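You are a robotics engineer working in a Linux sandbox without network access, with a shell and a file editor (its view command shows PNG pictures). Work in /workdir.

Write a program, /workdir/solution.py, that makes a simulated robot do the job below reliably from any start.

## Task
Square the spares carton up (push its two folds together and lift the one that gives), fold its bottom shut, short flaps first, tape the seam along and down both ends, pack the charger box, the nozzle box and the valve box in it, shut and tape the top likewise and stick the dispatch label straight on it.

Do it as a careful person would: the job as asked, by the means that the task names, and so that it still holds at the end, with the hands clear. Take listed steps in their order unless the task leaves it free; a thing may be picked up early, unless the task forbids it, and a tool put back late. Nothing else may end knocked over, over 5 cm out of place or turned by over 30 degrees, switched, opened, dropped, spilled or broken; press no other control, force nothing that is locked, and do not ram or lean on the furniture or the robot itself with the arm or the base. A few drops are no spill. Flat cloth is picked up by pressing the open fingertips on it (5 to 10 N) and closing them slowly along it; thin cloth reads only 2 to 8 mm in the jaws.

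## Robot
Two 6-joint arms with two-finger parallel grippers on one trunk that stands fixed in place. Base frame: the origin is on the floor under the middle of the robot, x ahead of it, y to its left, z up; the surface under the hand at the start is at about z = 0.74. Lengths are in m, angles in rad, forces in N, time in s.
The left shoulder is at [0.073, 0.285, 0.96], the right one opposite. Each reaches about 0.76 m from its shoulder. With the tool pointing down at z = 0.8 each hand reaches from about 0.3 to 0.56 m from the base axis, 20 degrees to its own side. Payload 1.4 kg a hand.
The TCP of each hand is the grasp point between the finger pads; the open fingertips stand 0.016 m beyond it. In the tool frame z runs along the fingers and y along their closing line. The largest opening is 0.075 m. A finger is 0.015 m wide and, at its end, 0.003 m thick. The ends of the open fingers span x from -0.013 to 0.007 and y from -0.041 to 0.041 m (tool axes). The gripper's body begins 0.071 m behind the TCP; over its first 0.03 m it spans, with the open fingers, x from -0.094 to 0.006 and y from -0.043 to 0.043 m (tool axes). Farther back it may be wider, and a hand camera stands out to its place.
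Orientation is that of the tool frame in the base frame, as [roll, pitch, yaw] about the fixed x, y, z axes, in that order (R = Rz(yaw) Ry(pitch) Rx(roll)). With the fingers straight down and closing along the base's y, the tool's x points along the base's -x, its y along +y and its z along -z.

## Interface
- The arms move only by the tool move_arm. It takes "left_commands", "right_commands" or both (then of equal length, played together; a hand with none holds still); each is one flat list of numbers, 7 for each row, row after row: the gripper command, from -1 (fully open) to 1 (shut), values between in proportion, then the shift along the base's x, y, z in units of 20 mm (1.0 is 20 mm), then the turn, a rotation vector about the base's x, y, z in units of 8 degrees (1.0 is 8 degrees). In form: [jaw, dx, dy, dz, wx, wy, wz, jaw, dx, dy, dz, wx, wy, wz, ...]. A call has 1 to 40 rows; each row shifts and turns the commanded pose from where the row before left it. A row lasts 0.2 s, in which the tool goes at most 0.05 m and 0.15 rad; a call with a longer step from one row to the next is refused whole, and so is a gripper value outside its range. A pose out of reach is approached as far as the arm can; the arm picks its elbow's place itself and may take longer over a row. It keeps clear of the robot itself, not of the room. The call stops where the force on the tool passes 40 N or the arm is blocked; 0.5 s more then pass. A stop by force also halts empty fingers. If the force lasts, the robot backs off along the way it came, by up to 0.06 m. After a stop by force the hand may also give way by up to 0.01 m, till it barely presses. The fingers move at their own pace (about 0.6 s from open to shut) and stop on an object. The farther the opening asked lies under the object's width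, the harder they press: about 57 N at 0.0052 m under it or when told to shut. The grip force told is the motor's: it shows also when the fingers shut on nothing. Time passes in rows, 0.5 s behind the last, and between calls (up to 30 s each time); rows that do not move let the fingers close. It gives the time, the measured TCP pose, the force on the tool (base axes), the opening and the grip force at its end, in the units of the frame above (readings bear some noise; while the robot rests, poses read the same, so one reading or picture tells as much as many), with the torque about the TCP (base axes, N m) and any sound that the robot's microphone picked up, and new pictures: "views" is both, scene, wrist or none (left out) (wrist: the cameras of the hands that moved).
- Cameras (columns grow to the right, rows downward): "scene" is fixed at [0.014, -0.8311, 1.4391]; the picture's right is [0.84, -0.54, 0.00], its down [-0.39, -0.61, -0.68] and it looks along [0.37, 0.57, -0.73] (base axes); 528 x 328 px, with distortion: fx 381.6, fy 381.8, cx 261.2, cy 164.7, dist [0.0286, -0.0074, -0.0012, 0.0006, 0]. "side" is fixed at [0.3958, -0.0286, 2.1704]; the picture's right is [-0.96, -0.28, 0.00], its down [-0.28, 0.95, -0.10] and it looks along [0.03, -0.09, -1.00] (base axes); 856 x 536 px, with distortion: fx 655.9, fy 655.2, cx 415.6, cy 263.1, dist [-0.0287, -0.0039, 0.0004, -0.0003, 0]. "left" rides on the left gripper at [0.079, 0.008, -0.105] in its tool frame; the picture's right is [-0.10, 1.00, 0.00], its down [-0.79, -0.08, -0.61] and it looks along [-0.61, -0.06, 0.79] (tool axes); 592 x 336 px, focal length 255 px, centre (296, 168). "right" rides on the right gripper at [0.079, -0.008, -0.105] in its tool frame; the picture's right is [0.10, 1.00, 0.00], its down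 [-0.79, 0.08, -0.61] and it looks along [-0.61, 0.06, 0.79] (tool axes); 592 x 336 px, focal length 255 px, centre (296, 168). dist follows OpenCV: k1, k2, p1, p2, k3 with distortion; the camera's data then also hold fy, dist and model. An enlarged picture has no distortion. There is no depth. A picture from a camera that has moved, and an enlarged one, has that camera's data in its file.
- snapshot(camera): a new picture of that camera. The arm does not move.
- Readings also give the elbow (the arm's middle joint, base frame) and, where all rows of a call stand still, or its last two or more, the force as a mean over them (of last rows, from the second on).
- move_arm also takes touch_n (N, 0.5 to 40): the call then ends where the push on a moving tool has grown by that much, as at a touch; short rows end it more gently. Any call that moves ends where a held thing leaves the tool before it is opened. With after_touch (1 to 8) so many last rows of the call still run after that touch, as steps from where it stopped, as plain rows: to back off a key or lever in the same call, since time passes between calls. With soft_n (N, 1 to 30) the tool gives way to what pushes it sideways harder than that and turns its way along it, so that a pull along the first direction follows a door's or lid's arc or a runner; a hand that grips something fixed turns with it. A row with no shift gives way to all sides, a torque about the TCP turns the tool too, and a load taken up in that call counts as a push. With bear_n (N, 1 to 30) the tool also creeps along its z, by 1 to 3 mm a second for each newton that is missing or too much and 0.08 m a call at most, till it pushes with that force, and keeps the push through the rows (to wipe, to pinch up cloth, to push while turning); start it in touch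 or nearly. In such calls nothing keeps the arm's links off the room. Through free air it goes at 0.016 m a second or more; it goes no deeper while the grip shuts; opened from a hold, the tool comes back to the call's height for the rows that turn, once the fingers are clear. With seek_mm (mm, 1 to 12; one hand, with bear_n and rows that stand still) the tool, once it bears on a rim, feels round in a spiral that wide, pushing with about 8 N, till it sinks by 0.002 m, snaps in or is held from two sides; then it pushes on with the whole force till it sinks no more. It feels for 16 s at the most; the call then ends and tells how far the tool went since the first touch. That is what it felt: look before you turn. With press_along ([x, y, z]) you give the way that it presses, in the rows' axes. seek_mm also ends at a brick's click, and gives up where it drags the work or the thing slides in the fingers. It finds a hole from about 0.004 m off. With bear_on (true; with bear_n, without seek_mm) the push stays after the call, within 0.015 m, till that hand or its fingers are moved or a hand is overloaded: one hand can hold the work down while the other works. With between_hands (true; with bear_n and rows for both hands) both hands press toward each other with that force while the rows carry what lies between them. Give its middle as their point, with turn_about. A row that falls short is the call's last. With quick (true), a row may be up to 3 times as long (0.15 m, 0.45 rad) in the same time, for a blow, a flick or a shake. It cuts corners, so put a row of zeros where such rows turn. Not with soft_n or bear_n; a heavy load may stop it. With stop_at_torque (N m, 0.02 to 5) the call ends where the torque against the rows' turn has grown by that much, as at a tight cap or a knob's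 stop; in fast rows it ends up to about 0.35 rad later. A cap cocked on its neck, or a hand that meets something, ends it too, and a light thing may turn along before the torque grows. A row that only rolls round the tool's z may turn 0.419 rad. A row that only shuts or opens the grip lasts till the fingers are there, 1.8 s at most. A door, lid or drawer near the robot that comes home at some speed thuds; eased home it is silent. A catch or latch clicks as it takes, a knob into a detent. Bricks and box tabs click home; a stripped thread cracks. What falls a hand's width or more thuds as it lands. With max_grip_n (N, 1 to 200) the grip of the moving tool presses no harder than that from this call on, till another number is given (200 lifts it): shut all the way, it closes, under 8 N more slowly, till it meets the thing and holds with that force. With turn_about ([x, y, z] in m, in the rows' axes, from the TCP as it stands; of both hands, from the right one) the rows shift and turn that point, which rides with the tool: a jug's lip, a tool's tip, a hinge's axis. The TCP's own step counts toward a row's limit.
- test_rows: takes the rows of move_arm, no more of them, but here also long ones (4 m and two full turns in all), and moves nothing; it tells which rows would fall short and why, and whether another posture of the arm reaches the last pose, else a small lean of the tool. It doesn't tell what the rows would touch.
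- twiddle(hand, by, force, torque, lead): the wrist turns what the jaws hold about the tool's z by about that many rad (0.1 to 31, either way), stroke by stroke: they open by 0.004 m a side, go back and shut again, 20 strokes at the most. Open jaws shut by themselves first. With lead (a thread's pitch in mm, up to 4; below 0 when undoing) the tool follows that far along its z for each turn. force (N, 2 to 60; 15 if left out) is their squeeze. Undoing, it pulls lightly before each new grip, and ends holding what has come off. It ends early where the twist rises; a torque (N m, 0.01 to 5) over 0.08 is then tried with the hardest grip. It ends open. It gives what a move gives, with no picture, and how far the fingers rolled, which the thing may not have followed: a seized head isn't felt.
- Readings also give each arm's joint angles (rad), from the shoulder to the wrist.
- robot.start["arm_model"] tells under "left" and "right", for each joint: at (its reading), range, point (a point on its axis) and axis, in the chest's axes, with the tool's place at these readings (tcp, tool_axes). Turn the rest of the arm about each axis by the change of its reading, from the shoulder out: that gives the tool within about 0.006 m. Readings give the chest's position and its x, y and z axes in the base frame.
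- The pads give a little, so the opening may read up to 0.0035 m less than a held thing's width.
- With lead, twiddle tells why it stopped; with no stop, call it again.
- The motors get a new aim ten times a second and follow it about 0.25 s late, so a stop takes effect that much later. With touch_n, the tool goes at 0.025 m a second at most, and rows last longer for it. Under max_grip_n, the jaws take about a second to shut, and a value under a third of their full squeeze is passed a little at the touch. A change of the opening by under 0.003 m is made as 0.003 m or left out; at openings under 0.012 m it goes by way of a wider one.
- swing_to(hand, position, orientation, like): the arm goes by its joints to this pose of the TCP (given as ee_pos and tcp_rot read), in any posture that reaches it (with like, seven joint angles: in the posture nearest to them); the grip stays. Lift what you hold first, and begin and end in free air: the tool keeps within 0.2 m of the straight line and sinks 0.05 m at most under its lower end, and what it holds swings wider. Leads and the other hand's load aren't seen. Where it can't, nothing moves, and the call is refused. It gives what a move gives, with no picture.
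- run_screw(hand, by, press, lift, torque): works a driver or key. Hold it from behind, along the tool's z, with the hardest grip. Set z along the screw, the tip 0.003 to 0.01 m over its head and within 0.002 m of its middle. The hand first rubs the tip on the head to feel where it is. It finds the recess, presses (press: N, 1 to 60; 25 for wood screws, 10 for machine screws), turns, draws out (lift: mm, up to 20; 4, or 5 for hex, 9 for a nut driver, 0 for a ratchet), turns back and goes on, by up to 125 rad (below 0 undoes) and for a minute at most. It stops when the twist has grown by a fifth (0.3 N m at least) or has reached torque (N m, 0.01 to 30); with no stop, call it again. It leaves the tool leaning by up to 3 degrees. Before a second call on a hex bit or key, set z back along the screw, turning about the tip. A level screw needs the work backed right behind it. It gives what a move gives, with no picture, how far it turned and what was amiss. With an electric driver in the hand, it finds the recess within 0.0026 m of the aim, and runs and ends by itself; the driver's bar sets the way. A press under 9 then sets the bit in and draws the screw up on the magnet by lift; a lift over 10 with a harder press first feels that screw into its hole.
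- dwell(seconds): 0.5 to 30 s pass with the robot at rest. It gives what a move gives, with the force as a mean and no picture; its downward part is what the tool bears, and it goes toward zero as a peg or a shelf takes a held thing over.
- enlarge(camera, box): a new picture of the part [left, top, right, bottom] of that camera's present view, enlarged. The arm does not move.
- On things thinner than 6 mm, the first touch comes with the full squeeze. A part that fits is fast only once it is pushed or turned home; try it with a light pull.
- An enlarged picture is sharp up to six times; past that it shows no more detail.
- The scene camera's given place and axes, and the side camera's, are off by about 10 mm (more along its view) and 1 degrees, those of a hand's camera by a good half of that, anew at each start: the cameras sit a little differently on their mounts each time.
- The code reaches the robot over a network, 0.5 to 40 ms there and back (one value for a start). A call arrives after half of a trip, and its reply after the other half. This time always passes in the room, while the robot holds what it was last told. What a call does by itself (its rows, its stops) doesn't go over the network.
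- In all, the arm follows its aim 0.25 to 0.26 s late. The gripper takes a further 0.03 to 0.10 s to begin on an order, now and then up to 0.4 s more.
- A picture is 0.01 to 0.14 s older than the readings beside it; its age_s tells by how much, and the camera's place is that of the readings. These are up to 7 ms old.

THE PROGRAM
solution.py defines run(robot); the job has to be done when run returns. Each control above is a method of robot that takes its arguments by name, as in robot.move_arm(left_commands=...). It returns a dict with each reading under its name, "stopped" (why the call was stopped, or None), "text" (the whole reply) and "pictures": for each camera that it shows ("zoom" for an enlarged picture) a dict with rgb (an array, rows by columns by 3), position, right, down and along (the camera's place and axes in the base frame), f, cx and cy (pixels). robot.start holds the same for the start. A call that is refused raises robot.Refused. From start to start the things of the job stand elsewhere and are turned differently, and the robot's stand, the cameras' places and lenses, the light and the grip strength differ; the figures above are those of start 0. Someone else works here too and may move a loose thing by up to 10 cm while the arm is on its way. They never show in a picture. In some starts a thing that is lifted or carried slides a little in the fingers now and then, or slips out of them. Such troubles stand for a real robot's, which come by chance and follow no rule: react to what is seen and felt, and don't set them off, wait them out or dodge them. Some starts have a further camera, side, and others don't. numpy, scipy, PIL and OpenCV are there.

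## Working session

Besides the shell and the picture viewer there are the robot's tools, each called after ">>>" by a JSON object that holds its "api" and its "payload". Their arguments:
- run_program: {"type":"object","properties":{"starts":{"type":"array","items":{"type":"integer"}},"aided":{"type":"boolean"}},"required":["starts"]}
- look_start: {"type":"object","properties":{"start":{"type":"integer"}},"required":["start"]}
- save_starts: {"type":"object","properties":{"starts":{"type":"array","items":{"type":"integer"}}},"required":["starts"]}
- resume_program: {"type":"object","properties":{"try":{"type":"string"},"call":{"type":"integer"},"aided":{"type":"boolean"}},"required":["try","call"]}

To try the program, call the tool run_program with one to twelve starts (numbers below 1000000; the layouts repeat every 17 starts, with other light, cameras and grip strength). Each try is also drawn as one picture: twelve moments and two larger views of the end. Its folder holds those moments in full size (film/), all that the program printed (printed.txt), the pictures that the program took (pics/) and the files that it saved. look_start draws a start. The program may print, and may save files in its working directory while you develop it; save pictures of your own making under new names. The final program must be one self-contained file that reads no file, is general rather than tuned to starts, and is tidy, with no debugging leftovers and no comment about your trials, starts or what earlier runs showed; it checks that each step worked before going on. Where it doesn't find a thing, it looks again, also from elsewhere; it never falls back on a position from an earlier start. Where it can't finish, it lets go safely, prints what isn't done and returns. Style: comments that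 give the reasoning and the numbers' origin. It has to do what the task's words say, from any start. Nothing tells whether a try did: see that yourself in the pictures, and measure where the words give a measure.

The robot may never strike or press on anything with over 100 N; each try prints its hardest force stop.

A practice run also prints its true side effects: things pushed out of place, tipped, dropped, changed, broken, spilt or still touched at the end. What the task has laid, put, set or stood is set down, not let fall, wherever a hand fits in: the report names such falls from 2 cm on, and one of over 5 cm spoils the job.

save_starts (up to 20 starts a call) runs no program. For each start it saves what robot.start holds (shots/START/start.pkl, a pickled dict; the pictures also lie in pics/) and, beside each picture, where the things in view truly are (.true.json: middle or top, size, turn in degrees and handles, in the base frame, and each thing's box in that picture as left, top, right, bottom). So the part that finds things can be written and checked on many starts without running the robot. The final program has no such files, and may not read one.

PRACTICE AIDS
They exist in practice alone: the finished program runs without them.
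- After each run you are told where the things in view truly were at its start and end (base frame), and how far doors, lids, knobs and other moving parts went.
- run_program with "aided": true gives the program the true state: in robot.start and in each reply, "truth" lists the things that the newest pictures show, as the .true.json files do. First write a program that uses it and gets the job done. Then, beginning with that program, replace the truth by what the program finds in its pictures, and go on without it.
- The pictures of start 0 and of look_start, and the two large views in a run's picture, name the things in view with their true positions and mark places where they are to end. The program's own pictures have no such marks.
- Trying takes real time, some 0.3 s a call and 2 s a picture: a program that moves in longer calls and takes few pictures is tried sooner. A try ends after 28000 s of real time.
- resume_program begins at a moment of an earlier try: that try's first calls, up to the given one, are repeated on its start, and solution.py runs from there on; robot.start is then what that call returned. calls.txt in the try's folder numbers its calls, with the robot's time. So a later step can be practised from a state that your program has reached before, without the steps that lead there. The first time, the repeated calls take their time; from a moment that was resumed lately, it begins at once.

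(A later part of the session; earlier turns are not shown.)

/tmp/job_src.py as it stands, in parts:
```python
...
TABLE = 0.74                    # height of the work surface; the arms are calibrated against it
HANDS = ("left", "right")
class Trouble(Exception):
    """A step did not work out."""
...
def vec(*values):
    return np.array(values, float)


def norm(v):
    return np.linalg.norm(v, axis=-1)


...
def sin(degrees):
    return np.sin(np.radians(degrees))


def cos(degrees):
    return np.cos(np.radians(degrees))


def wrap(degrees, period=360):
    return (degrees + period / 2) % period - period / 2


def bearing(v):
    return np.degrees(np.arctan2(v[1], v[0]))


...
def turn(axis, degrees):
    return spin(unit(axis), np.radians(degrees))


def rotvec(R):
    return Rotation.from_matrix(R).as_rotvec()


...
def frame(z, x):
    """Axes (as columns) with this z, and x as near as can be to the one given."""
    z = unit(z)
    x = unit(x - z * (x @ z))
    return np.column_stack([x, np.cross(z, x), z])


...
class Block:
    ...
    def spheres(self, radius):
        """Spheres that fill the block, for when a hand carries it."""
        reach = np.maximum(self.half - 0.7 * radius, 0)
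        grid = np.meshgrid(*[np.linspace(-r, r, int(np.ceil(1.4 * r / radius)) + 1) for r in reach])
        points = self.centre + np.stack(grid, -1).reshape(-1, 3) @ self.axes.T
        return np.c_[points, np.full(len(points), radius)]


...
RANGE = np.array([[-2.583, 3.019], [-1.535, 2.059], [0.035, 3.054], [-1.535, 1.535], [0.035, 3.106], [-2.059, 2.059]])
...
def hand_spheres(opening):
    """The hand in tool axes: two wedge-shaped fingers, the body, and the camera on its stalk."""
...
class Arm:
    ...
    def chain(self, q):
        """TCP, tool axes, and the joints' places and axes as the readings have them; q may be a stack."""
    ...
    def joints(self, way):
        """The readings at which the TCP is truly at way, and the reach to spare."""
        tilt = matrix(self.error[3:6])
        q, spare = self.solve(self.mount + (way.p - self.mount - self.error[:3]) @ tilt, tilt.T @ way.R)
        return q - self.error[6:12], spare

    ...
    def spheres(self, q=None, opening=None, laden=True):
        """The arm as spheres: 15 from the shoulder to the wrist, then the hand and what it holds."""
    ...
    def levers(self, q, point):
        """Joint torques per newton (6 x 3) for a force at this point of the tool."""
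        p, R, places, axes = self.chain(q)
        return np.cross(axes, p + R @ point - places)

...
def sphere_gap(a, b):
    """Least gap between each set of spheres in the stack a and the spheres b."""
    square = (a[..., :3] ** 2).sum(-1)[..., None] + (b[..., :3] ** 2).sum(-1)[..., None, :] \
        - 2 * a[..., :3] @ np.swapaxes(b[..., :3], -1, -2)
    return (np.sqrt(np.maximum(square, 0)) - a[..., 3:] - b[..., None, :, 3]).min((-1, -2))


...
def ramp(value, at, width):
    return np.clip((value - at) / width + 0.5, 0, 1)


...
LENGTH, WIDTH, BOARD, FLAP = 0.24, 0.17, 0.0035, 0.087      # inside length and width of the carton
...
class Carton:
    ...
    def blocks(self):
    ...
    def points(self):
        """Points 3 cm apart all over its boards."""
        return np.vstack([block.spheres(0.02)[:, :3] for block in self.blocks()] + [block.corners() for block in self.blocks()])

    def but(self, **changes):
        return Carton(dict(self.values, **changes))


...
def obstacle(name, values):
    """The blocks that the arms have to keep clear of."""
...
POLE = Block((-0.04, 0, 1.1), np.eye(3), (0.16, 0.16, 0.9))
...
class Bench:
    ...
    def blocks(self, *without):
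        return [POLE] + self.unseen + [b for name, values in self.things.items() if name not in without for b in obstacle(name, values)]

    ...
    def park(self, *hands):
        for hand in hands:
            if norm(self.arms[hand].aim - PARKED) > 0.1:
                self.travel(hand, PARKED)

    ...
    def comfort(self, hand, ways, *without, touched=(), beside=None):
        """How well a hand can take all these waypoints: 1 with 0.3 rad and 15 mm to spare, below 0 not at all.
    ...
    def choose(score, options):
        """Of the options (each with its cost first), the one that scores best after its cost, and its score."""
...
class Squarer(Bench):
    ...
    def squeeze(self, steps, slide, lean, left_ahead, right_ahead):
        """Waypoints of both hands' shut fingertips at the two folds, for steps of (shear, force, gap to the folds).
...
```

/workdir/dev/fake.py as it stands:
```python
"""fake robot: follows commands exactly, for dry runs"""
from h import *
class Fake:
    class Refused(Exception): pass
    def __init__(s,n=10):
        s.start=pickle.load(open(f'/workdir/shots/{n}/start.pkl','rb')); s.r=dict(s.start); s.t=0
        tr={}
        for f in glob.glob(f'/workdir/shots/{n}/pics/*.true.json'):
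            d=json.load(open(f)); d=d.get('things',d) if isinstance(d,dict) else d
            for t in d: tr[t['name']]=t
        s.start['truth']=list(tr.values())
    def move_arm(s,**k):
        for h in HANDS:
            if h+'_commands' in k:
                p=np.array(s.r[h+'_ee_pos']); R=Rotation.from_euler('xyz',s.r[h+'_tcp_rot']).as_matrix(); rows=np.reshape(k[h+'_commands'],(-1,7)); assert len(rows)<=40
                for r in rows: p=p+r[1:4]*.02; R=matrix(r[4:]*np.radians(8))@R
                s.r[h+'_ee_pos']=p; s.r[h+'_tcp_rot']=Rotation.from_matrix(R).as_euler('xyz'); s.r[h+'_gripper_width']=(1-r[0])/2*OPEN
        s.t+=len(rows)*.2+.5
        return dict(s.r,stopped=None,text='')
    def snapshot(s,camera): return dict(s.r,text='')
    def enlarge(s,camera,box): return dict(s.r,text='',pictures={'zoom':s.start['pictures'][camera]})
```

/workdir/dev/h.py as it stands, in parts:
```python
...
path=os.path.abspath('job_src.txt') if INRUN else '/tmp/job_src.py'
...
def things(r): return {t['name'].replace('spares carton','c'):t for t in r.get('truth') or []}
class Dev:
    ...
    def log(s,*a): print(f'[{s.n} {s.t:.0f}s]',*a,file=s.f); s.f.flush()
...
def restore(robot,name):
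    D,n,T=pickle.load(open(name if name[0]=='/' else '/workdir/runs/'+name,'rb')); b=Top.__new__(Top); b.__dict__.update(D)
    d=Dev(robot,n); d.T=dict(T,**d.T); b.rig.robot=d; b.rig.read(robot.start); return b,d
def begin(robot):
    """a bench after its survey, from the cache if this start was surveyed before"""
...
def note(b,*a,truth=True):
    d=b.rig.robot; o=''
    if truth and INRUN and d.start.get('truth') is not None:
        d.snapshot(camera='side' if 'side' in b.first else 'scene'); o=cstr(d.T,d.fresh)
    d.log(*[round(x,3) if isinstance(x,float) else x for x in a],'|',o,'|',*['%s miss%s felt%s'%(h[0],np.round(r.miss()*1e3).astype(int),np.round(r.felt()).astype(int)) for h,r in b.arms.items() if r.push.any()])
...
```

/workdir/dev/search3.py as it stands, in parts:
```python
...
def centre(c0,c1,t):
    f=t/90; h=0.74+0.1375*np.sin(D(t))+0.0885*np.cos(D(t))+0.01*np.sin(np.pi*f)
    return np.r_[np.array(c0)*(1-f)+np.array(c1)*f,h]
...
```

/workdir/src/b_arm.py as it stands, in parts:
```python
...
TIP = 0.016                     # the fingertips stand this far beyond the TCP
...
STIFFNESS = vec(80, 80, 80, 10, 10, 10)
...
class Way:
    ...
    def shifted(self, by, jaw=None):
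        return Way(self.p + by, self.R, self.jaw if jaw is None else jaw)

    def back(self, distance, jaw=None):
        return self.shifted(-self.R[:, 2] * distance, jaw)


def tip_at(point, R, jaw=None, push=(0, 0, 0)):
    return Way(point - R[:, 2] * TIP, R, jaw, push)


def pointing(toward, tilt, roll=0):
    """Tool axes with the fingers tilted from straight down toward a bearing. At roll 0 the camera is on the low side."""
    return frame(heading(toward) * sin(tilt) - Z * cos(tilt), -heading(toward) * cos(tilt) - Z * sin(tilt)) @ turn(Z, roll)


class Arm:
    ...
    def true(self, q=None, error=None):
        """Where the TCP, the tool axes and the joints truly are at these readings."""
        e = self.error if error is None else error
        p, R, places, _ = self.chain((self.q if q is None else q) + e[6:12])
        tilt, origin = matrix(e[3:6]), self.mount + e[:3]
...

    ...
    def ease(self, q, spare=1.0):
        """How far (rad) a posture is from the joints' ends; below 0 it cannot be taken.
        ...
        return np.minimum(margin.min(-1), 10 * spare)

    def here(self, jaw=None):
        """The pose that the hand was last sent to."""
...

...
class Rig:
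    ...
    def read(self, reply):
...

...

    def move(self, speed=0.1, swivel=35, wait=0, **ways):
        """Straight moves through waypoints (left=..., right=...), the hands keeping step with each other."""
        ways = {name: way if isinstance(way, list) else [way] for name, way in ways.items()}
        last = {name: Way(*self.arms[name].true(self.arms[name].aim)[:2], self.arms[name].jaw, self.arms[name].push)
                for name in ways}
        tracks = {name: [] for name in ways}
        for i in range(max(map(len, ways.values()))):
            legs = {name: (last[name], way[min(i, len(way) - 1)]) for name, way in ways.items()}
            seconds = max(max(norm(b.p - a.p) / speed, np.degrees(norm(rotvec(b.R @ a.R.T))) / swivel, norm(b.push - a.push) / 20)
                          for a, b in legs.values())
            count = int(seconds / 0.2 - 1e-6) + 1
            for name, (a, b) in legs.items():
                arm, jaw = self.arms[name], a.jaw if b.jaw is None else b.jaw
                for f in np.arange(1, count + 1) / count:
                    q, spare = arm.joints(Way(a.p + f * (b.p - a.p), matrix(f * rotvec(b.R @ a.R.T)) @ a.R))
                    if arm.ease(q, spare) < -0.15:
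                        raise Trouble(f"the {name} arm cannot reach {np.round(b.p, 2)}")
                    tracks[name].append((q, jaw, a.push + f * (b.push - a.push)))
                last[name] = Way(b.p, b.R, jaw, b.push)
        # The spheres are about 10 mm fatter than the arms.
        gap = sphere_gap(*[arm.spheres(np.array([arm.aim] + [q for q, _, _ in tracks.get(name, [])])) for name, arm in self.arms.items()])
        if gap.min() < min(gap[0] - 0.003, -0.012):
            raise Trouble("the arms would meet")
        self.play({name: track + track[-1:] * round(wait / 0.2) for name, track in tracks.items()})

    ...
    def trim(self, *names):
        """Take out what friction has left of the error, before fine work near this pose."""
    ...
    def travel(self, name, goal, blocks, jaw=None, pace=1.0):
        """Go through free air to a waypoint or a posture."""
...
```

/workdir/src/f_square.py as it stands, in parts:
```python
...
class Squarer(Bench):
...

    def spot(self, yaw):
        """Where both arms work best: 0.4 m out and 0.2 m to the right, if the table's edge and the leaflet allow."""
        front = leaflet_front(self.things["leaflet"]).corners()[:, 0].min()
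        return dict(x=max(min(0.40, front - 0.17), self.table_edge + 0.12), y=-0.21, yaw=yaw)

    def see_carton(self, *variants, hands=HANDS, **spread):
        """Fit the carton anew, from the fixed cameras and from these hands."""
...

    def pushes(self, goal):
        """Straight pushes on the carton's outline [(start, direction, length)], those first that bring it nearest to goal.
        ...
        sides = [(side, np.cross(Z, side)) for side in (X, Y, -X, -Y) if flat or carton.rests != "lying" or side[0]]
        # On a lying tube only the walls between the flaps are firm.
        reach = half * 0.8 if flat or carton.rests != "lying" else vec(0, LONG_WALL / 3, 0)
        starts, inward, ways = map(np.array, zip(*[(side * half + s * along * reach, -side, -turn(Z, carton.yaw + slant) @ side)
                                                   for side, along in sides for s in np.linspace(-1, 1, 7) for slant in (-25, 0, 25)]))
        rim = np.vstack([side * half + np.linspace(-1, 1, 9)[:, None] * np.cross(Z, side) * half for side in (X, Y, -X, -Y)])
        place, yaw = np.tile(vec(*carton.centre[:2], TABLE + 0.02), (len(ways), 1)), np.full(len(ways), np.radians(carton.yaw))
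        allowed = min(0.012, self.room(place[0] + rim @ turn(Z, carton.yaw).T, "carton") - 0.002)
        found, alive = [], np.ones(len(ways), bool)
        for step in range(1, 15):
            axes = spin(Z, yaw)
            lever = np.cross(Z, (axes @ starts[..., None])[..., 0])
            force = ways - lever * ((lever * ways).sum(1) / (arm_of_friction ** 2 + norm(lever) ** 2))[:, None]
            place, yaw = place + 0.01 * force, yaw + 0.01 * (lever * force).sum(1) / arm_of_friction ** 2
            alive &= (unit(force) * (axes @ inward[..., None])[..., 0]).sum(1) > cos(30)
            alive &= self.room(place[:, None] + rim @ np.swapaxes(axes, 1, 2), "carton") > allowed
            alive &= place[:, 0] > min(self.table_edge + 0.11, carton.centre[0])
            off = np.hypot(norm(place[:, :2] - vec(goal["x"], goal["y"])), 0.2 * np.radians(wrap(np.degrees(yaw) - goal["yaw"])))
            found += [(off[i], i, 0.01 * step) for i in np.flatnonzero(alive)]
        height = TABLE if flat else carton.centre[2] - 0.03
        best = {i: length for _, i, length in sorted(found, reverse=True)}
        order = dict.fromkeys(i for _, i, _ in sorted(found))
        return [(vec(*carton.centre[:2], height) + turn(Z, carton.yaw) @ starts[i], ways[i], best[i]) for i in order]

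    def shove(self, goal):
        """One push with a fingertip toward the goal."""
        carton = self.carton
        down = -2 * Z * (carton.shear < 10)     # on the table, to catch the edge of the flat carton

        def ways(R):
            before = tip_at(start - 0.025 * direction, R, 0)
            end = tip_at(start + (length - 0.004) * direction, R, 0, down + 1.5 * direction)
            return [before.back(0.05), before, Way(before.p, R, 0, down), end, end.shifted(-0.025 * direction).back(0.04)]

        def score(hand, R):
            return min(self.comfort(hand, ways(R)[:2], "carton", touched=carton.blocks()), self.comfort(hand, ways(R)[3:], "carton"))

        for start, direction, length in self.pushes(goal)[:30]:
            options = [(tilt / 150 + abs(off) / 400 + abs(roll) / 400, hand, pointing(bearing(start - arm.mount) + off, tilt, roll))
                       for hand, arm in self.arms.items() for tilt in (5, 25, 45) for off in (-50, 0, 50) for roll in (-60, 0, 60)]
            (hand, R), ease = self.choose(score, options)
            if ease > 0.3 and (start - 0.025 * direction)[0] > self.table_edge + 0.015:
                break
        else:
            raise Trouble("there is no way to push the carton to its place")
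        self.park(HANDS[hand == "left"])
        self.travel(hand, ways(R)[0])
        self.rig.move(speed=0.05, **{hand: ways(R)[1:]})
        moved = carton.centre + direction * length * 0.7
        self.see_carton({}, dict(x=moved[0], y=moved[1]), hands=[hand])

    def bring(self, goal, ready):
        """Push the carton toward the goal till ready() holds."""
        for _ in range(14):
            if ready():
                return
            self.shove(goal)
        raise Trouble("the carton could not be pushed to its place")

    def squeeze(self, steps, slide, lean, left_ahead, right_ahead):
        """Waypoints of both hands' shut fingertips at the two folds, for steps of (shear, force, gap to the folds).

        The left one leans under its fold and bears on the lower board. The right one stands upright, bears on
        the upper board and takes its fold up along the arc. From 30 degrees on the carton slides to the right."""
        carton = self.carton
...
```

```bash
cd /workdir; cat > /tmp/t2.py <<'E'
import sys; sys.path.insert(0,'/workdir/dev')
from fake import *
for s,n,plan in ((10,101,[.1,15,25,10]),(9,96,[.1,25,25,25]),(12,103,[.1,15,10,10])):
    b,d=restore(Fake(s),f'041_start{s}/state_{n}.pkl')
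    for F in (17,20):
      for h,(w,) in zip(HANDS,b.squeeze([(10,F,0)],*plan)):
        a=b.arms[h]; q=a.joints(w)[0]; dq=a.levers(q,a.point)@w.push/STIFFNESS
        p0,R0=a.chain(q)[:2]; p1,R1=a.chain(q+dq)[:2]
        print(s,F,h,'dq',dq.round(2),'dp %.3f rot %.2f'%(norm(p1-p0),norm(rotvec(R1@R0.T))),'q+dq',(q+dq).round(2))
E
python3 /tmp/t2.py; grep -rh "blocked" runs/*/log.txt | cut -c1-150 | sort | uniq -c | sort -rn | head -20
```

```text
10 17 left dq [ 0.08 -0.   -0.04 -0.21 -0.23  0.07] dp 0.108 rot 0.37 q+dq [ 0.75  0.77  1.7  -0.13  1.4   0.74]
10 17 right dq [ 0.08  0.01  0.03  0.15 -0.29  0.07] dp 0.098 rot 0.37 q+dq [-0.27  0.69  1.77  0.66  1.18 -0.24]
10 20 left dq [ 0.1  -0.01 -0.05 -0.25 -0.27  0.08] dp 0.130 rot 0.45 q+dq [ 0.76  0.76  1.7  -0.17  1.36  0.75]
10 20 right dq [ 0.1   0.02  0.03  0.18 -0.34  0.09] dp 0.114 rot 0.43 q+dq [-0.25  0.69  1.78  0.69  1.13 -0.23]
9 17 left dq [ 0.09  0.   -0.03 -0.19 -0.19  0.06] dp 0.106 rot 0.33 q+dq [ 0.8   1.04  1.23 -0.01  1.35  0.92]
9 17 right dq [ 0.09  0.02  0.04  0.22 -0.27  0.07] dp 0.118 rot 0.43 q+dq [-0.44  0.89  1.49  0.71  1.04 -0.39]
9 20 left dq [ 0.11 -0.   -0.04 -0.23 -0.23  0.07] dp 0.128 rot 0.41 q+dq [ 0.81  1.04  1.23 -0.05  1.31  0.93]
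9 20 right dq [ 0.11  0.03  0.05  0.26 -0.32  0.09] dp 0.138 rot 0.50 q+dq [-0.42  0.89  1.5   0.75  1.   -0.38]
12 17 left dq [ 0.05 -0.01 -0.06 -0.33 -0.14  0.07] dp 0.120 rot 0.43 q+dq [0.89 0.77 1.61 0.04 1.41 1.04]
12 17 right dq [ 0.07  0.02  0.05  0.26 -0.25  0.07] dp 0.112 rot 0.44 q+dq [-0.44  0.65  1.88  0.79  1.19 -0.5 ]
12 20 left dq [ 0.06 -0.02 -0.07 -0.39 -0.17  0.08] dp 0.145 rot 0.51 q+dq [ 0.9   0.76  1.59 -0.03  1.39  1.05]
12 20 right dq [ 0.08  0.03  0.06  0.31 -0.3   0.09] dp 0.131 rot 0.51 q+dq [-0.43  0.65  1.89  0.83  1.14 -0.49]
      1 [96 158s] TROUBLE a move was stopped: stopped in row 3 (right hand): the arm was blocked; the commanded pose is now the measured one ['square:1231', '
      1 [96 158s]    [] stopped in row 3 (right hand): the arm was blocked; the commanded pose is now the measured one
      1 [9 12s] TEXT ['stops so far: 1', 'stopped in row 4 (left hand): the arm was blocked (hand on something outside); the commanded pose is now the measure
      1 [9 12s] STOP stopped in row 4 (left hand): the arm was blocked (hand on something outside); the commanded pose is now the measured one
      1 [9 12s] STOP stopped in row 4 (left hand): the arm was blocked (hand on something o
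      1 [81 125s] STOP stopped in row 21 (left hand): the arm was blocked (hand on something 
      1 [23 24s] STOP stopped in row 4 (left hand): the arm was blocked (hand on something o
      1 [17 15s] TEXT ['stops so far: 1', 'stopped in row 3 (left hand): the arm was blocked (hand on something outside); the commanded pose is now the measur
      1 [17 15s] STOP stopped in row 3 (left hand): the arm was blocked (hand on something outside); the commanded pose is now the measured one
      1 [155 198s] STOP stopped in row 9 (left hand): the arm was blocked (hand on something o
      1 [154 197s] STOP stopped in row 10 (left hand): the arm was blocked (hand on something 
      1 [13 17s] TEXT ['stops so far: 3', 'stopped in row 9 (left hand): the arm was blocked (hand on something outside); the commanded pose is now the measur
      1 [13 17s] STOP stopped in row 9 (left hand): the arm was blocked (hand on something outside); the commanded pose is now the measured one
      1 [11 14s] TEXT ['stops so far: 2', 'stopped in row 8 (left hand): the arm was blocked (hand on something outside); the commanded pose is now the measur
      1 [11 14s] STOP stopped in row 8 (left hand): the arm was blocked (hand on something outside); the commanded pose is now the measured one
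      1 [103 177s] TROUBLE a move was stopped: stopped in row 3 (left hand): the arm was blocked (hand on something outside); the commanded pose is now the me
      1 [103 177s]    [] stopped in row 3 (left hand): the arm was blocked (hand on something outside); the commanded pose is now the measured one
```

```bash
cd /workdir
python3 - <<'E'
p='src/f_square.py'; s=open(p).read()
a=s.index('    def shove(')
s=s[:a]+'''    def shove(self, goal):
        """One push with a fingertip toward the goal; False if there is none that helps."""
        carton = self.carton

        def ways(R):
            before, end = tip_at(start - 0.022 * direction, R, 0), tip_at(start + (length - 0.004) * direction, R, 0, 1.5 * direction)
            return [before.back(0.05), before.shifted(Z * 0.006), before, end, end.shifted(-0.02 * direction).back(0.04)]

        def score(hand, R):
            # A finger that leans into its way digs into the table, as friction swings it down.
            arm = self.arms[hand]
            levers = arm.levers(arm.joints(ways(R)[2])[0], arm.point)
            give = levers.T @ (levers[:, 2] / STIFFNESS)
            return min(self.comfort(hand, ways(R)[:3], "carton", touched=carton.blocks()), self.comfort(hand, ways(R)[3:], "carton"),
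                       1 if start[2] > TABLE else 1.2 - give @ direction / give[2])

        for start, direction, length in self.pushes(goal)[:40]:
            options = [(tilt / 150 + abs(off) / 400 + abs(roll) / 400, hand, pointing(bearing(start - arm.mount) + off, tilt, roll))
                       for hand, arm in self.arms.items() for tilt in (0, 20, 45) for off in (-50, 0, 50) for roll in (-60, 0, 60)]
            (hand, R), ease = self.choose(score, options)
            if ease > 0.3 and (start - 0.022 * direction)[0] > self.table_edge + 0.01:
                break
        else:
            return False
        self.park(HANDS[hand == "left"])
        self.travel(hand, ways(R)[0])
        self.rig.move(speed=0.08, **{hand: ways(R)[1]})
        self.rig.trim(hand)
        self.rig.move(speed=0.05, **{hand: ways(R)[2:]})
        moved = carton.centre + direction * length * 0.7
        self.see_carton({}, dict(x=moved[0], y=moved[1]), hands=[hand])
        return True

    def bring(self, goal, ease):
        """Push the carton toward the goal till ease() says that the next step has room."""
        for _ in range(12):
            if ease() > 0.4 or not self.shove(goal):
                break
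        if ease() < -0.2:
            raise Trouble("the carton could not be pushed to a place with room")

    def squeeze(self, steps, slide, lean, left_ahead, right_ahead):
        """Waypoints of both hands' shut fingertips at the two folds, for steps of (shear, force, gap, share of the slide).

        The left one leans toward its fold and is pressed on the table as a stop. The right one stands upright
        and takes its fold up along the arc. Once the tube is square, both slide it to the right."""
        carton = self.carton
        u, w = carton.u, carton.w
        fold = vec(*carton.centre[:2], TABLE) - u * ((LENGTH + WIDTH * cos(carton.shear)) / 2 + 0.006)
        upright, left, right = frame(-Z, -w), [], []
        for shear, force, gap, share in steps:
            at, risen, anchored = fold + u * slide * share, min(shear, 90), shear < 80
            R = turn(w, -np.interp(shear, (30, 75), (lean, 35))) @ turn(u, left_ahead) @ upright
            left.append(tip_at(at - u * 0.005 + Z * 0.014 * (not anchored), R, 0, u * force - Z * (2 + 0.6 * force) * (anchored and force > 0)))
            R = turn(w, 0.3 * risen) @ turn(u, right_ahead + 0.2 * risen) @ upright
            # Up to 90 degrees the fold rides 15 mm up the finger; beyond, the tip bears on the wall below it.
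            wall, out = u * cos(shear) + Z * sin(shear), u * sin(shear) - Z * cos(shear)
            riding = WIDTH * wall + u * 0.006 - Z * min(0.008 + 0.0001 * shear, WIDTH * sin(shear) - 0.003)
            tip = riding + ramp(shear, 100, 20) * (0.145 * wall + 0.007 * out - riding)
            right.append(tip_at(at + u * (LENGTH + gap) + tip, R, 0, -u * force - Z * 2 * ramp(shear, 100, 20) * (force > 0)))
        return left, right

    def plan_squeeze(self):
        """The slide and the hands' leans that suit this place best, and how well they do."""
        carton, steps = self.carton, [(0, 0, 0.024, 0), (30, 0, 0, 0), (75, 0, 0, 0), (85, 0, 0, 1), (102, 0, 0, 1)]
        slides = np.arange(0, 0.15, 0.02)
        # Bent past square, the tube leans out 13 cm over its left fold.
        bent = [carton.but(shear=142, **dict(zip("xy", carton.centre + carton.u * (s + WIDTH / 2 * (cos(142) - cos(carton.shear)))))) for s in slides]
        room = {s: self.room(c.points(), "carton") / 0.02 for s, c in zip(slides, bent)}
        # The tube's middle is then 85 mm to the left of the flat carton's; the slide should bring it to the work spot.
        options = [(abs((carton.centre + carton.u * (slide - 0.085))[1] + 0.19) * 3 + (35 - lean) / 60 + abs(ahead - 10) / 200, slide, lean, ahead)
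                   for slide in slides for lean in (35, 25, 15) for ahead in (10, 25, 40, 55)]
        left, left_ease = self.choose(lambda s, *o: min(room[s], self.comfort("left", self.squeeze(steps, s, *o, 0)[0], "carton")), options)
        beside = self.squeeze(steps, *left, 0)[0]
        right, right_ease = self.choose(lambda a: self.comfort("right", self.squeeze(steps, *left, a)[1], "carton", beside=beside),
                                        [(abs(ahead - 10) / 200, ahead) for ahead in (-5, 10, 25, 40)])
        return left + right, min(left_ease, right_ease)

    def square(self):
        """Push the folds together, lift the right one, and bend the tube past square so that it stays open."""
        self.bring(dict(self.spot(-85), y=-0.29), lambda: self.plan_squeeze()[1])
        plan, rig = self.plan_squeeze()[0], self.rig
        self.note("plan", np.array(plan), self.plan_squeeze()[1])

        def go(*steps, hands=HANDS, **options):
            steps = [step + (0, 0)[len(step) - 2:] for step in steps]
            rig.move(**{hand: way for hand, way in zip(HANDS, self.squeeze(steps, *plan)) if hand in hands}, **options)
            self.note(steps[-1], span())

        def span():
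            return norm(np.subtract(*[p + R[:, 2] * TIP for p, R, _ in (arm.true() for arm in self.arms.values())]))

        self.park(*HANDS)
        starts = {hand: way for hand, (way,) in zip(HANDS, self.squeeze([(0, 0, 0.024, 0)], *plan))}
        for hand, way in starts.items():
            self.travel(hand, way.shifted(Z * 0.05))
        rig.move(speed=0.06, **{hand: way.shifted(Z * 0.005) for hand, way in starts.items()})
        rig.trim(*HANDS)
        go((0, 0.1, 0.024), (0, 2), (0, 5), speed=0.03)
        go((10, 10), speed=0.03, wait=0.4)
        go((10, 15), (10, 26), (10, 26), (10, 12), (10, 10), rate=60, wait=0.4)
        go((20, 10), (35, 8), speed=0.04, wait=0.4)
        go((45, 5), (60, 3.5), (75, 2), (85, 1.5), speed=0.06)
        go((85, 1.5, 0, 1), (102, 1.5, 0, 1), speed=0.06)
        rig.move(left=[self.arms["left"].here().back(0.05), self.arms["left"].here().back(0.1).shifted(Z * 0.02 - self.carton.u * 0.06)])
        self.note("left off")
        self.park("left")
        go((115, 1.5, 0, 1), (130, 1.5, 0, 1), (142, 2, 0, 1), hands=["right"], speed=0.05, wait=2)
        go((125, 1, 0, 1), (110, 0, 0, 1), (90, 0, 0, 1), (75, 0, 0.03, 1), hands=["right"], speed=0.07)
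        rig.move(right=self.arms["right"].here().back(0.05))
        carton = self.carton
        x, y, _ = carton.centre + carton.u * (plan[0] - WIDTH / 2 * cos(carton.shear))
        self.things["carton"] = dict(carton.values, x=x, y=y, shear=85)
        self.see_carton({}, dict(shear=55), dict(shear=105), shear=15)
'''
s=s.replace('''        found, alive = [], np.ones(len(ways), bool)
''','''        found, alive = [], np.ones(len(ways), bool)

        def off():
            return np.hypot(norm(place[:, :2] - vec(goal["x"], goal["y"])), 0.2 * np.radians(wrap(np.degrees(yaw) - goal["yaw"])))

        before = off()
''').replace('''            off = np.hypot(norm(place[:, :2] - vec(goal["x"], goal["y"])), 0.2 * np.radians(wrap(np.degrees(yaw) - goal["yaw"])))
            found += [(off[i], i, 0.01 * step) for i in np.flatnonzero(alive)]
''','''            after = off()
            found += [(after[i], i, 0.01 * step) for i in np.flatnonzero(alive & (after < before - 0.006))]
''')
open(p,'w').write(s)
p='src/b_arm.py'; s=open(p).read()
s=s.replace('def move(self, speed=0.1, swivel=35, wait=0, **ways):','def move(self, speed=0.1, swivel=35, rate=20, wait=0, **ways):').replace('norm(b.push - a.push) / 20)','norm(b.push - a.push) / rate)')
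open(p,'w').write(s)
E
cat > solution.py <<'E'
import sys; sys.path.insert(0,'/workdir/dev')
from h import *
def run(robot):
    try: b,d=begin(robot)
    except Trouble as e: open('log.txt','a').write('TROUBLE %s'%e); return
    steps(b,d,'square')
E
cat > dev/L <<'E'
#!/bin/bash
# logs of the last run (or run $1), filtered; $2 = tail count; $3 = sed expr
r=${1:-$(ls /workdir/runs | tail -1 | cut -c1-3)}; [ "$r" = . ] && r=$(ls /workdir/runs | tail -1 | cut -c1-3)
for d in /workdir/runs/${r}_*; do echo "== ${d##*/}"; tail -n ${2:-60} $d/log.txt | sed -E 's/ [bt] (-?0?,){3}-?0?( |$)/ /g; s/ [bt] (-?0?,){3}-?0?( |$)/ /g' | cut -c1-${3:-220}; done
E
chmod +x dev/L
cat > /tmp/t1.py <<'E'
import sys; sys.path.insert(0,'/workdir/dev')
from fake import *
for s in (10,9,0,12,13):
    b,d=begin(Fake(s))
    t=time.time(); print(s,b.plan_squeeze(),time.time()-t)
E
python3 /tmp/t1.py
```

```text
10 ([0.1, 35, 40, 10], 0.5674554207556989) 0.211273193359375
9 ([0.1, 35, 40, 25], 0.5674554207556989) 0.20932626724243164
0 ([0.0, 35, 40, 10], -0.5723488460971089) 0.21590518951416016
12 ([0.0, 35, 10, 25], -7.258485510930099) 0.10821199417114258
13 ([0.0, 35, 10, 10], 0.9403268996624269) 0.025238037109375
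```

```bash
cd /workdir; cat >> dev/h.py <<'E'
def why(b,hand,ways,*without,touched=(),beside=None):
    a=b.arms[hand]; o=[]
    for i,w in enumerate(ways):
        q,sp=a.joints(w); m=np.minimum(q-RANGE[:,0],RANGE[:,1]-q)-vec(0,0,0,0,.25,0); S=a.spheres(q,ways[0].jaw)
        body=np.delete(S,15+np.flatnonzero(hand_spheres(0)[:,2]>TIP-.04),axis=0)
        g={n:min(k.gap(S).min() for k in obstacle(n,v)) for n,v in b.things.items() if n not in without}
        g.update(table=(body[:,2]-body[:,3]).min()-TABLE,self=sphere_gap(S[15:],S[:9]),pole=POLE.gap(S).min())
        if len(touched): g['touched']=min(k.gap(body).min() for k in touched)
        if beside: ot=b.arms[HANDS[hand=='left']]; bw=beside[min(i,len(beside)-1)]; g['arm']=sphere_gap(S,ot.spheres(ot.joints(bw)[0],beside[0].jaw))
        n=min(g,key=g.get); o.append('J%d %.2f%s %s %d'%(m.argmin()+1,m.min(),' reach %.3f'%sp if sp<.03 else '',n[:5],g[n]*1e3))
    return ' | '.join(o)
E
cat > /tmp/t1.py <<'E'
import sys; sys.path.insert(0,'/workdir/dev')
from fake import *
steps_=[(0, 0, 0.024, 0), (30, 0, 0, 0), (75, 0, 0, 0), (85, 0, 0, 1), (102, 0, 0, 1)]
for s in (10,0):
    b,d=begin(Fake(s))
    for lean in (35,25,15):
        for ah in (10,25,40):
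            print(s,lean,ah,why(b,'left',b.squeeze(steps_,.06,lean,ah,10)[0],'carton'))
    print(why(b,'right',b.squeeze(steps_,.06,lean,ah,10)[1],'carton'))
E
python3 /tmp/t1.py
```

```text
10 35 10 J5 0.84 feede 2 | J5 0.84 feede 2 | J5 0.84 feede 2 | J5 0.89 feede 3 | J5 0.89 feede 3
10 35 25 J5 1.04 nozzl 5 | J5 1.04 nozzl 5 | J5 1.04 nozzl 5 | J5 1.12 nozzl 31 | J5 1.12 nozzl 31
10 35 40 J4 0.79 table 8 | J4 0.79 table 8 | J4 0.79 table 8 | J4 0.95 table 22 | J4 0.95 table 22
10 25 10 J5 1.00 feede 3 | J5 1.00 feede 3 | J5 0.84 feede 2 | J5 0.89 feede 3 | J5 0.89 feede 3
10 25 25 J3 1.16 nozzl 20 | J3 1.16 nozzl 20 | J5 1.04 nozzl 5 | J5 1.12 nozzl 31 | J5 1.12 nozzl 31
10 25 40 J3 0.94 table 12 | J3 0.94 table 12 | J4 0.79 table 8 | J4 0.95 table 22 | J4 0.95 table 22
10 15 10 J4 1.07 feede 6 | J4 1.07 feede 6 | J5 0.84 feede 2 | J5 0.89 feede 3 | J5 0.89 feede 3
10 15 25 J5 1.23 table 30 | J5 1.23 table 30 | J5 1.04 nozzl 5 | J5 1.12 nozzl 31 | J5 1.12 nozzl 31
10 15 40 J5 1.01 table 14 | J5 1.01 table 14 | J4 0.79 table 8 | J4 0.95 table 22 | J4 0.95 table 22
J4 1.03 gun 36 | J4 0.93 self 98 | J5 0.86 self 100 | J5 0.77 self 99 | J5 0.80 self 105
0 35 10 J6 0.92 charg -11 | J6 0.92 charg -11 | J6 0.92 charg -11 | J6 0.87 charg 16 | J6 0.87 charg 16
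0 35 25 J6 0.83 charg -10 | J6 0.83 charg -10 | J6 0.83 charg -10 | J6 0.80 charg 15 | J6 0.80 charg 15
0 35 40 J5 0.76 charg -8 | J5 0.76 charg -8 | J5 0.76 charg -8 | J6 0.74 charg 20 | J6 0.74 charg 20
0 25 10 J6 0.93 charg -4 | J6 0.93 charg -4 | J6 0.92 charg -11 | J6 0.87 charg 16 | J6 0.87 charg 16
0 25 25 J6 0.85 charg -1 | J6 0.85 charg -1 | J6 0.83 charg -10 | J6 0.80 charg 15 | J6 0.80 charg 15
0 25 40 J5 0.72 charg 0 | J5 0.72 charg 0 | J5 0.76 charg -8 | J6 0.74 charg 20 | J6 0.74 charg 20
0 15 10 J6 0.94 charg 4 | J6 0.94 charg 4 | J6 0.92 charg -11 | J6 0.87 charg 16 | J6 0.87 charg 16
0 15 25 J6 0.86 charg 7 | J6 0.86 charg 7 | J6 0.83 charg -10 | J6 0.80 charg 15 | J6 0.80 charg 15
0 15 40 J5 0.68 charg 10 | J5 0.68 charg 10 | J5 0.76 charg -8 | J6 0.74 charg 20 | J6 0.74 charg 20
J4 0.82 table 39 | J4 0.62 self 88 | J4 0.51 self 83 | J4 0.40 self 77 | J4 0.55 self 84
```

```bash
cd /workdir; python3 - <<'E'
p='src/f_square.py'; s=open(p).read()
a=s.index('    def bring('); b=s.index('    def square(')
s=s[:a]+'''    def bring(self, yaw, ease):
        """Push the carton to a place near the work spot, till ease(carton) says that the next step has room."""
        def score(goal):
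            return min(ease(goal), self.room(goal.points(), "carton") / 0.02)

        if ease(self.carton) < 0.4:
            x, y = self.spot()
            places = [((abs(dx) + abs(dy)) * 2 + abs(twist) / 100, self.carton.but(x=x + dx, y=y + dy, yaw=yaw + twist))
                      for dx in (0, 0.04) for dy in (0.04, 0, -0.04, -0.08, -0.12, -0.16) for twist in (-12, 0, 12)]
            (goal,), _ = self.choose(score, places)
            for _ in range(12):
                if not self.shove(goal.values) or ease(self.carton) > 0.4:
                    break
        if ease(self.carton) < -0.2:
            raise Trouble("the carton could not be pushed to a place with room")

    @staticmethod
    def squeeze(carton, steps, slide, lean, left_ahead, right_ahead):
        """Waypoints of both hands' shut fingertips at the two folds, for steps of (shear, force, gap, share of the slide).

        The left one leans toward its fold and is pressed on the table as a stop. The right one stands upright
        and takes its fold up along the arc. Once the tube is well open, both slide it to the right."""
        u, w = carton.u, carton.w
        fold = vec(*carton.centre[:2], TABLE) - u * ((LENGTH + WIDTH * cos(carton.shear)) / 2 + 0.006)
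        upright, left, right = frame(-Z, -w), [], []
        for shear, force, gap, share in steps:
            at, risen, anchored = fold + u * slide * share, min(shear, 90), shear < 62
            wall, out = u * cos(shear) + Z * sin(shear), u * sin(shear) - Z * cos(shear)
            R = turn(w, -lean - (35 - lean) * share) @ turn(u, left_ahead) @ upright
            down = (2 + 0.6 * force) * (anchored and force > 0)
            left.append(tip_at(at - u * 0.005 + wall * 0.014 * (not anchored), R, 0, u * force - Z * down))
            R = turn(w, 0.3 * risen) @ turn(u, right_ahead + 0.2 * risen) @ upright
            # Up to 90 degrees the fold rides 15 mm up the finger; beyond, the tip bears on the wall below it.
            riding = WIDTH * wall + u * 0.006 - Z * min(0.008 + 0.0001 * shear, WIDTH * sin(shear) - 0.003)
            tip = riding + ramp(shear, 100, 20) * (0.145 * wall + 0.007 * out - riding)
            right.append(tip_at(at + u * (LENGTH + gap) + tip, R, 0, -u * force - Z * 2 * ramp(shear, 100, 20) * (force > 0)))
        return left, right

    def plan_squeeze(self, carton):
        """The slide and the hands' leans that suit this place best, and how well they do."""
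        steps = [(0, 0, 0.024, 0), (30, 0, 0, 0), (65, 0, 0, 0), (65, 0, 0, 0.5), (65, 0, 0, 1), (102, 0, 0, 1)]
        slides = np.arange(0, 0.15, 0.02)
        # Bent past square, the tube leans out 13 cm over its left fold.
        bent = [carton.but(shear=142, **dict(zip("xy", carton.centre + carton.u * (s + WIDTH / 2 * (cos(142) - cos(carton.shear)))))) for s in slides]
        room = {s: self.room(c.points(), "carton") / 0.02 for s, c in zip(slides, bent)}
        # The tube's middle comes to lie 85 mm to the left of the flat carton's; the slide should bring it to the work spot.
        options = [(abs((carton.centre + carton.u * (slide - 0.085))[1] - self.spot()[1]) * 3 + (35 - lean) / 80 + abs(ahead - 10) / 200, slide, lean, ahead)
                   for slide in slides for lean in (35, 25, 15) for ahead in (10, 25, 40)]
        left, left_ease = self.choose(lambda s, *o: min(room[s], self.comfort("left", self.squeeze(carton, steps, s, *o, 0)[0], "carton")), options)
        beside = self.squeeze(carton, steps, *left, 0)[0]
        right, right_ease = self.choose(lambda a: self.comfort("right", self.squeeze(carton, steps, *left, a)[1], "carton", beside=beside),
                                        [(abs(ahead - 10) / 200, ahead) for ahead in (-5, 10, 25, 40)])
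        return min(left_ease, right_ease), left + right

'''+s[b:]
s=s.replace('''    def spot(self, yaw):''','''    def spot(self):''').replace('''return dict(x=max(min(0.40, front - 0.17), self.table_edge + 0.12), y=-0.21, yaw=yaw)''','''return max(min(0.40, front - 0.17), self.table_edge + 0.12), -0.20''')
s=s.replace('''        self.bring(dict(self.spot(-85), y=-0.29), lambda: self.plan_squeeze()[1])
        plan, rig = self.plan_squeeze()[0], self.rig
        self.note("plan", np.array(plan), self.plan_squeeze()[1])
''','''        self.bring(-85, lambda carton: self.plan_squeeze(carton)[0])
        carton, rig = self.carton, self.rig
        ease, plan = self.plan_squeeze(carton)
        self.note("plan", np.array(plan), ease)
''').replace('self.squeeze(steps, *plan)','self.squeeze(carton, steps, *plan)').replace('self.squeeze([(0, 0, 0.024, 0)], *plan)','self.squeeze(carton, [(0, 0, 0.024, 0)], *plan)')
s=s.replace('''        go((45, 5), (60, 3.5), (75, 2), (85, 1.5), speed=0.06)
        go((85, 1.5, 0, 1), (102, 1.5, 0, 1), speed=0.06)
''','''        go((45, 5), (58, 3.5), (65, 3), speed=0.06)
        go((65, 3, 0, 1), speed=0.06)
        go((78, 2, 0, 1), (90, 1.5, 0, 1), (102, 1.5, 0, 1), speed=0.06)
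''').replace('''        carton = self.carton
        x, y, _ =''','''        x, y, _ =''')
open(p,'w').write(s)
E
cat > /tmp/t1.py <<'E'
import sys; sys.path.insert(0,'/workdir/dev')
from fake import *
for s in (10,9,0,12,13):
    b,d=begin(Fake(s))
    t=time.time(); print(s,b.plan_squeeze(b.carton),time.time()-t)
E
python3 /tmp/t1.py
```

```text
10 (1, [0.1, 25, 25, 10]) 0.09769701957702637
9 (0.8759453326196858, [0.1, 25, 25, 25]) 0.15536952018737793
0 (0.6747730266791615, [0.04, 15, 40, 10]) 0.1839911937713623
12 (-8.921781076131943, [0.08, 15, 10, 40]) 0.09918832778930664
13 (0.9403268996624269, [0.02, 35, 10, 10]) 0.03402304649353027
```

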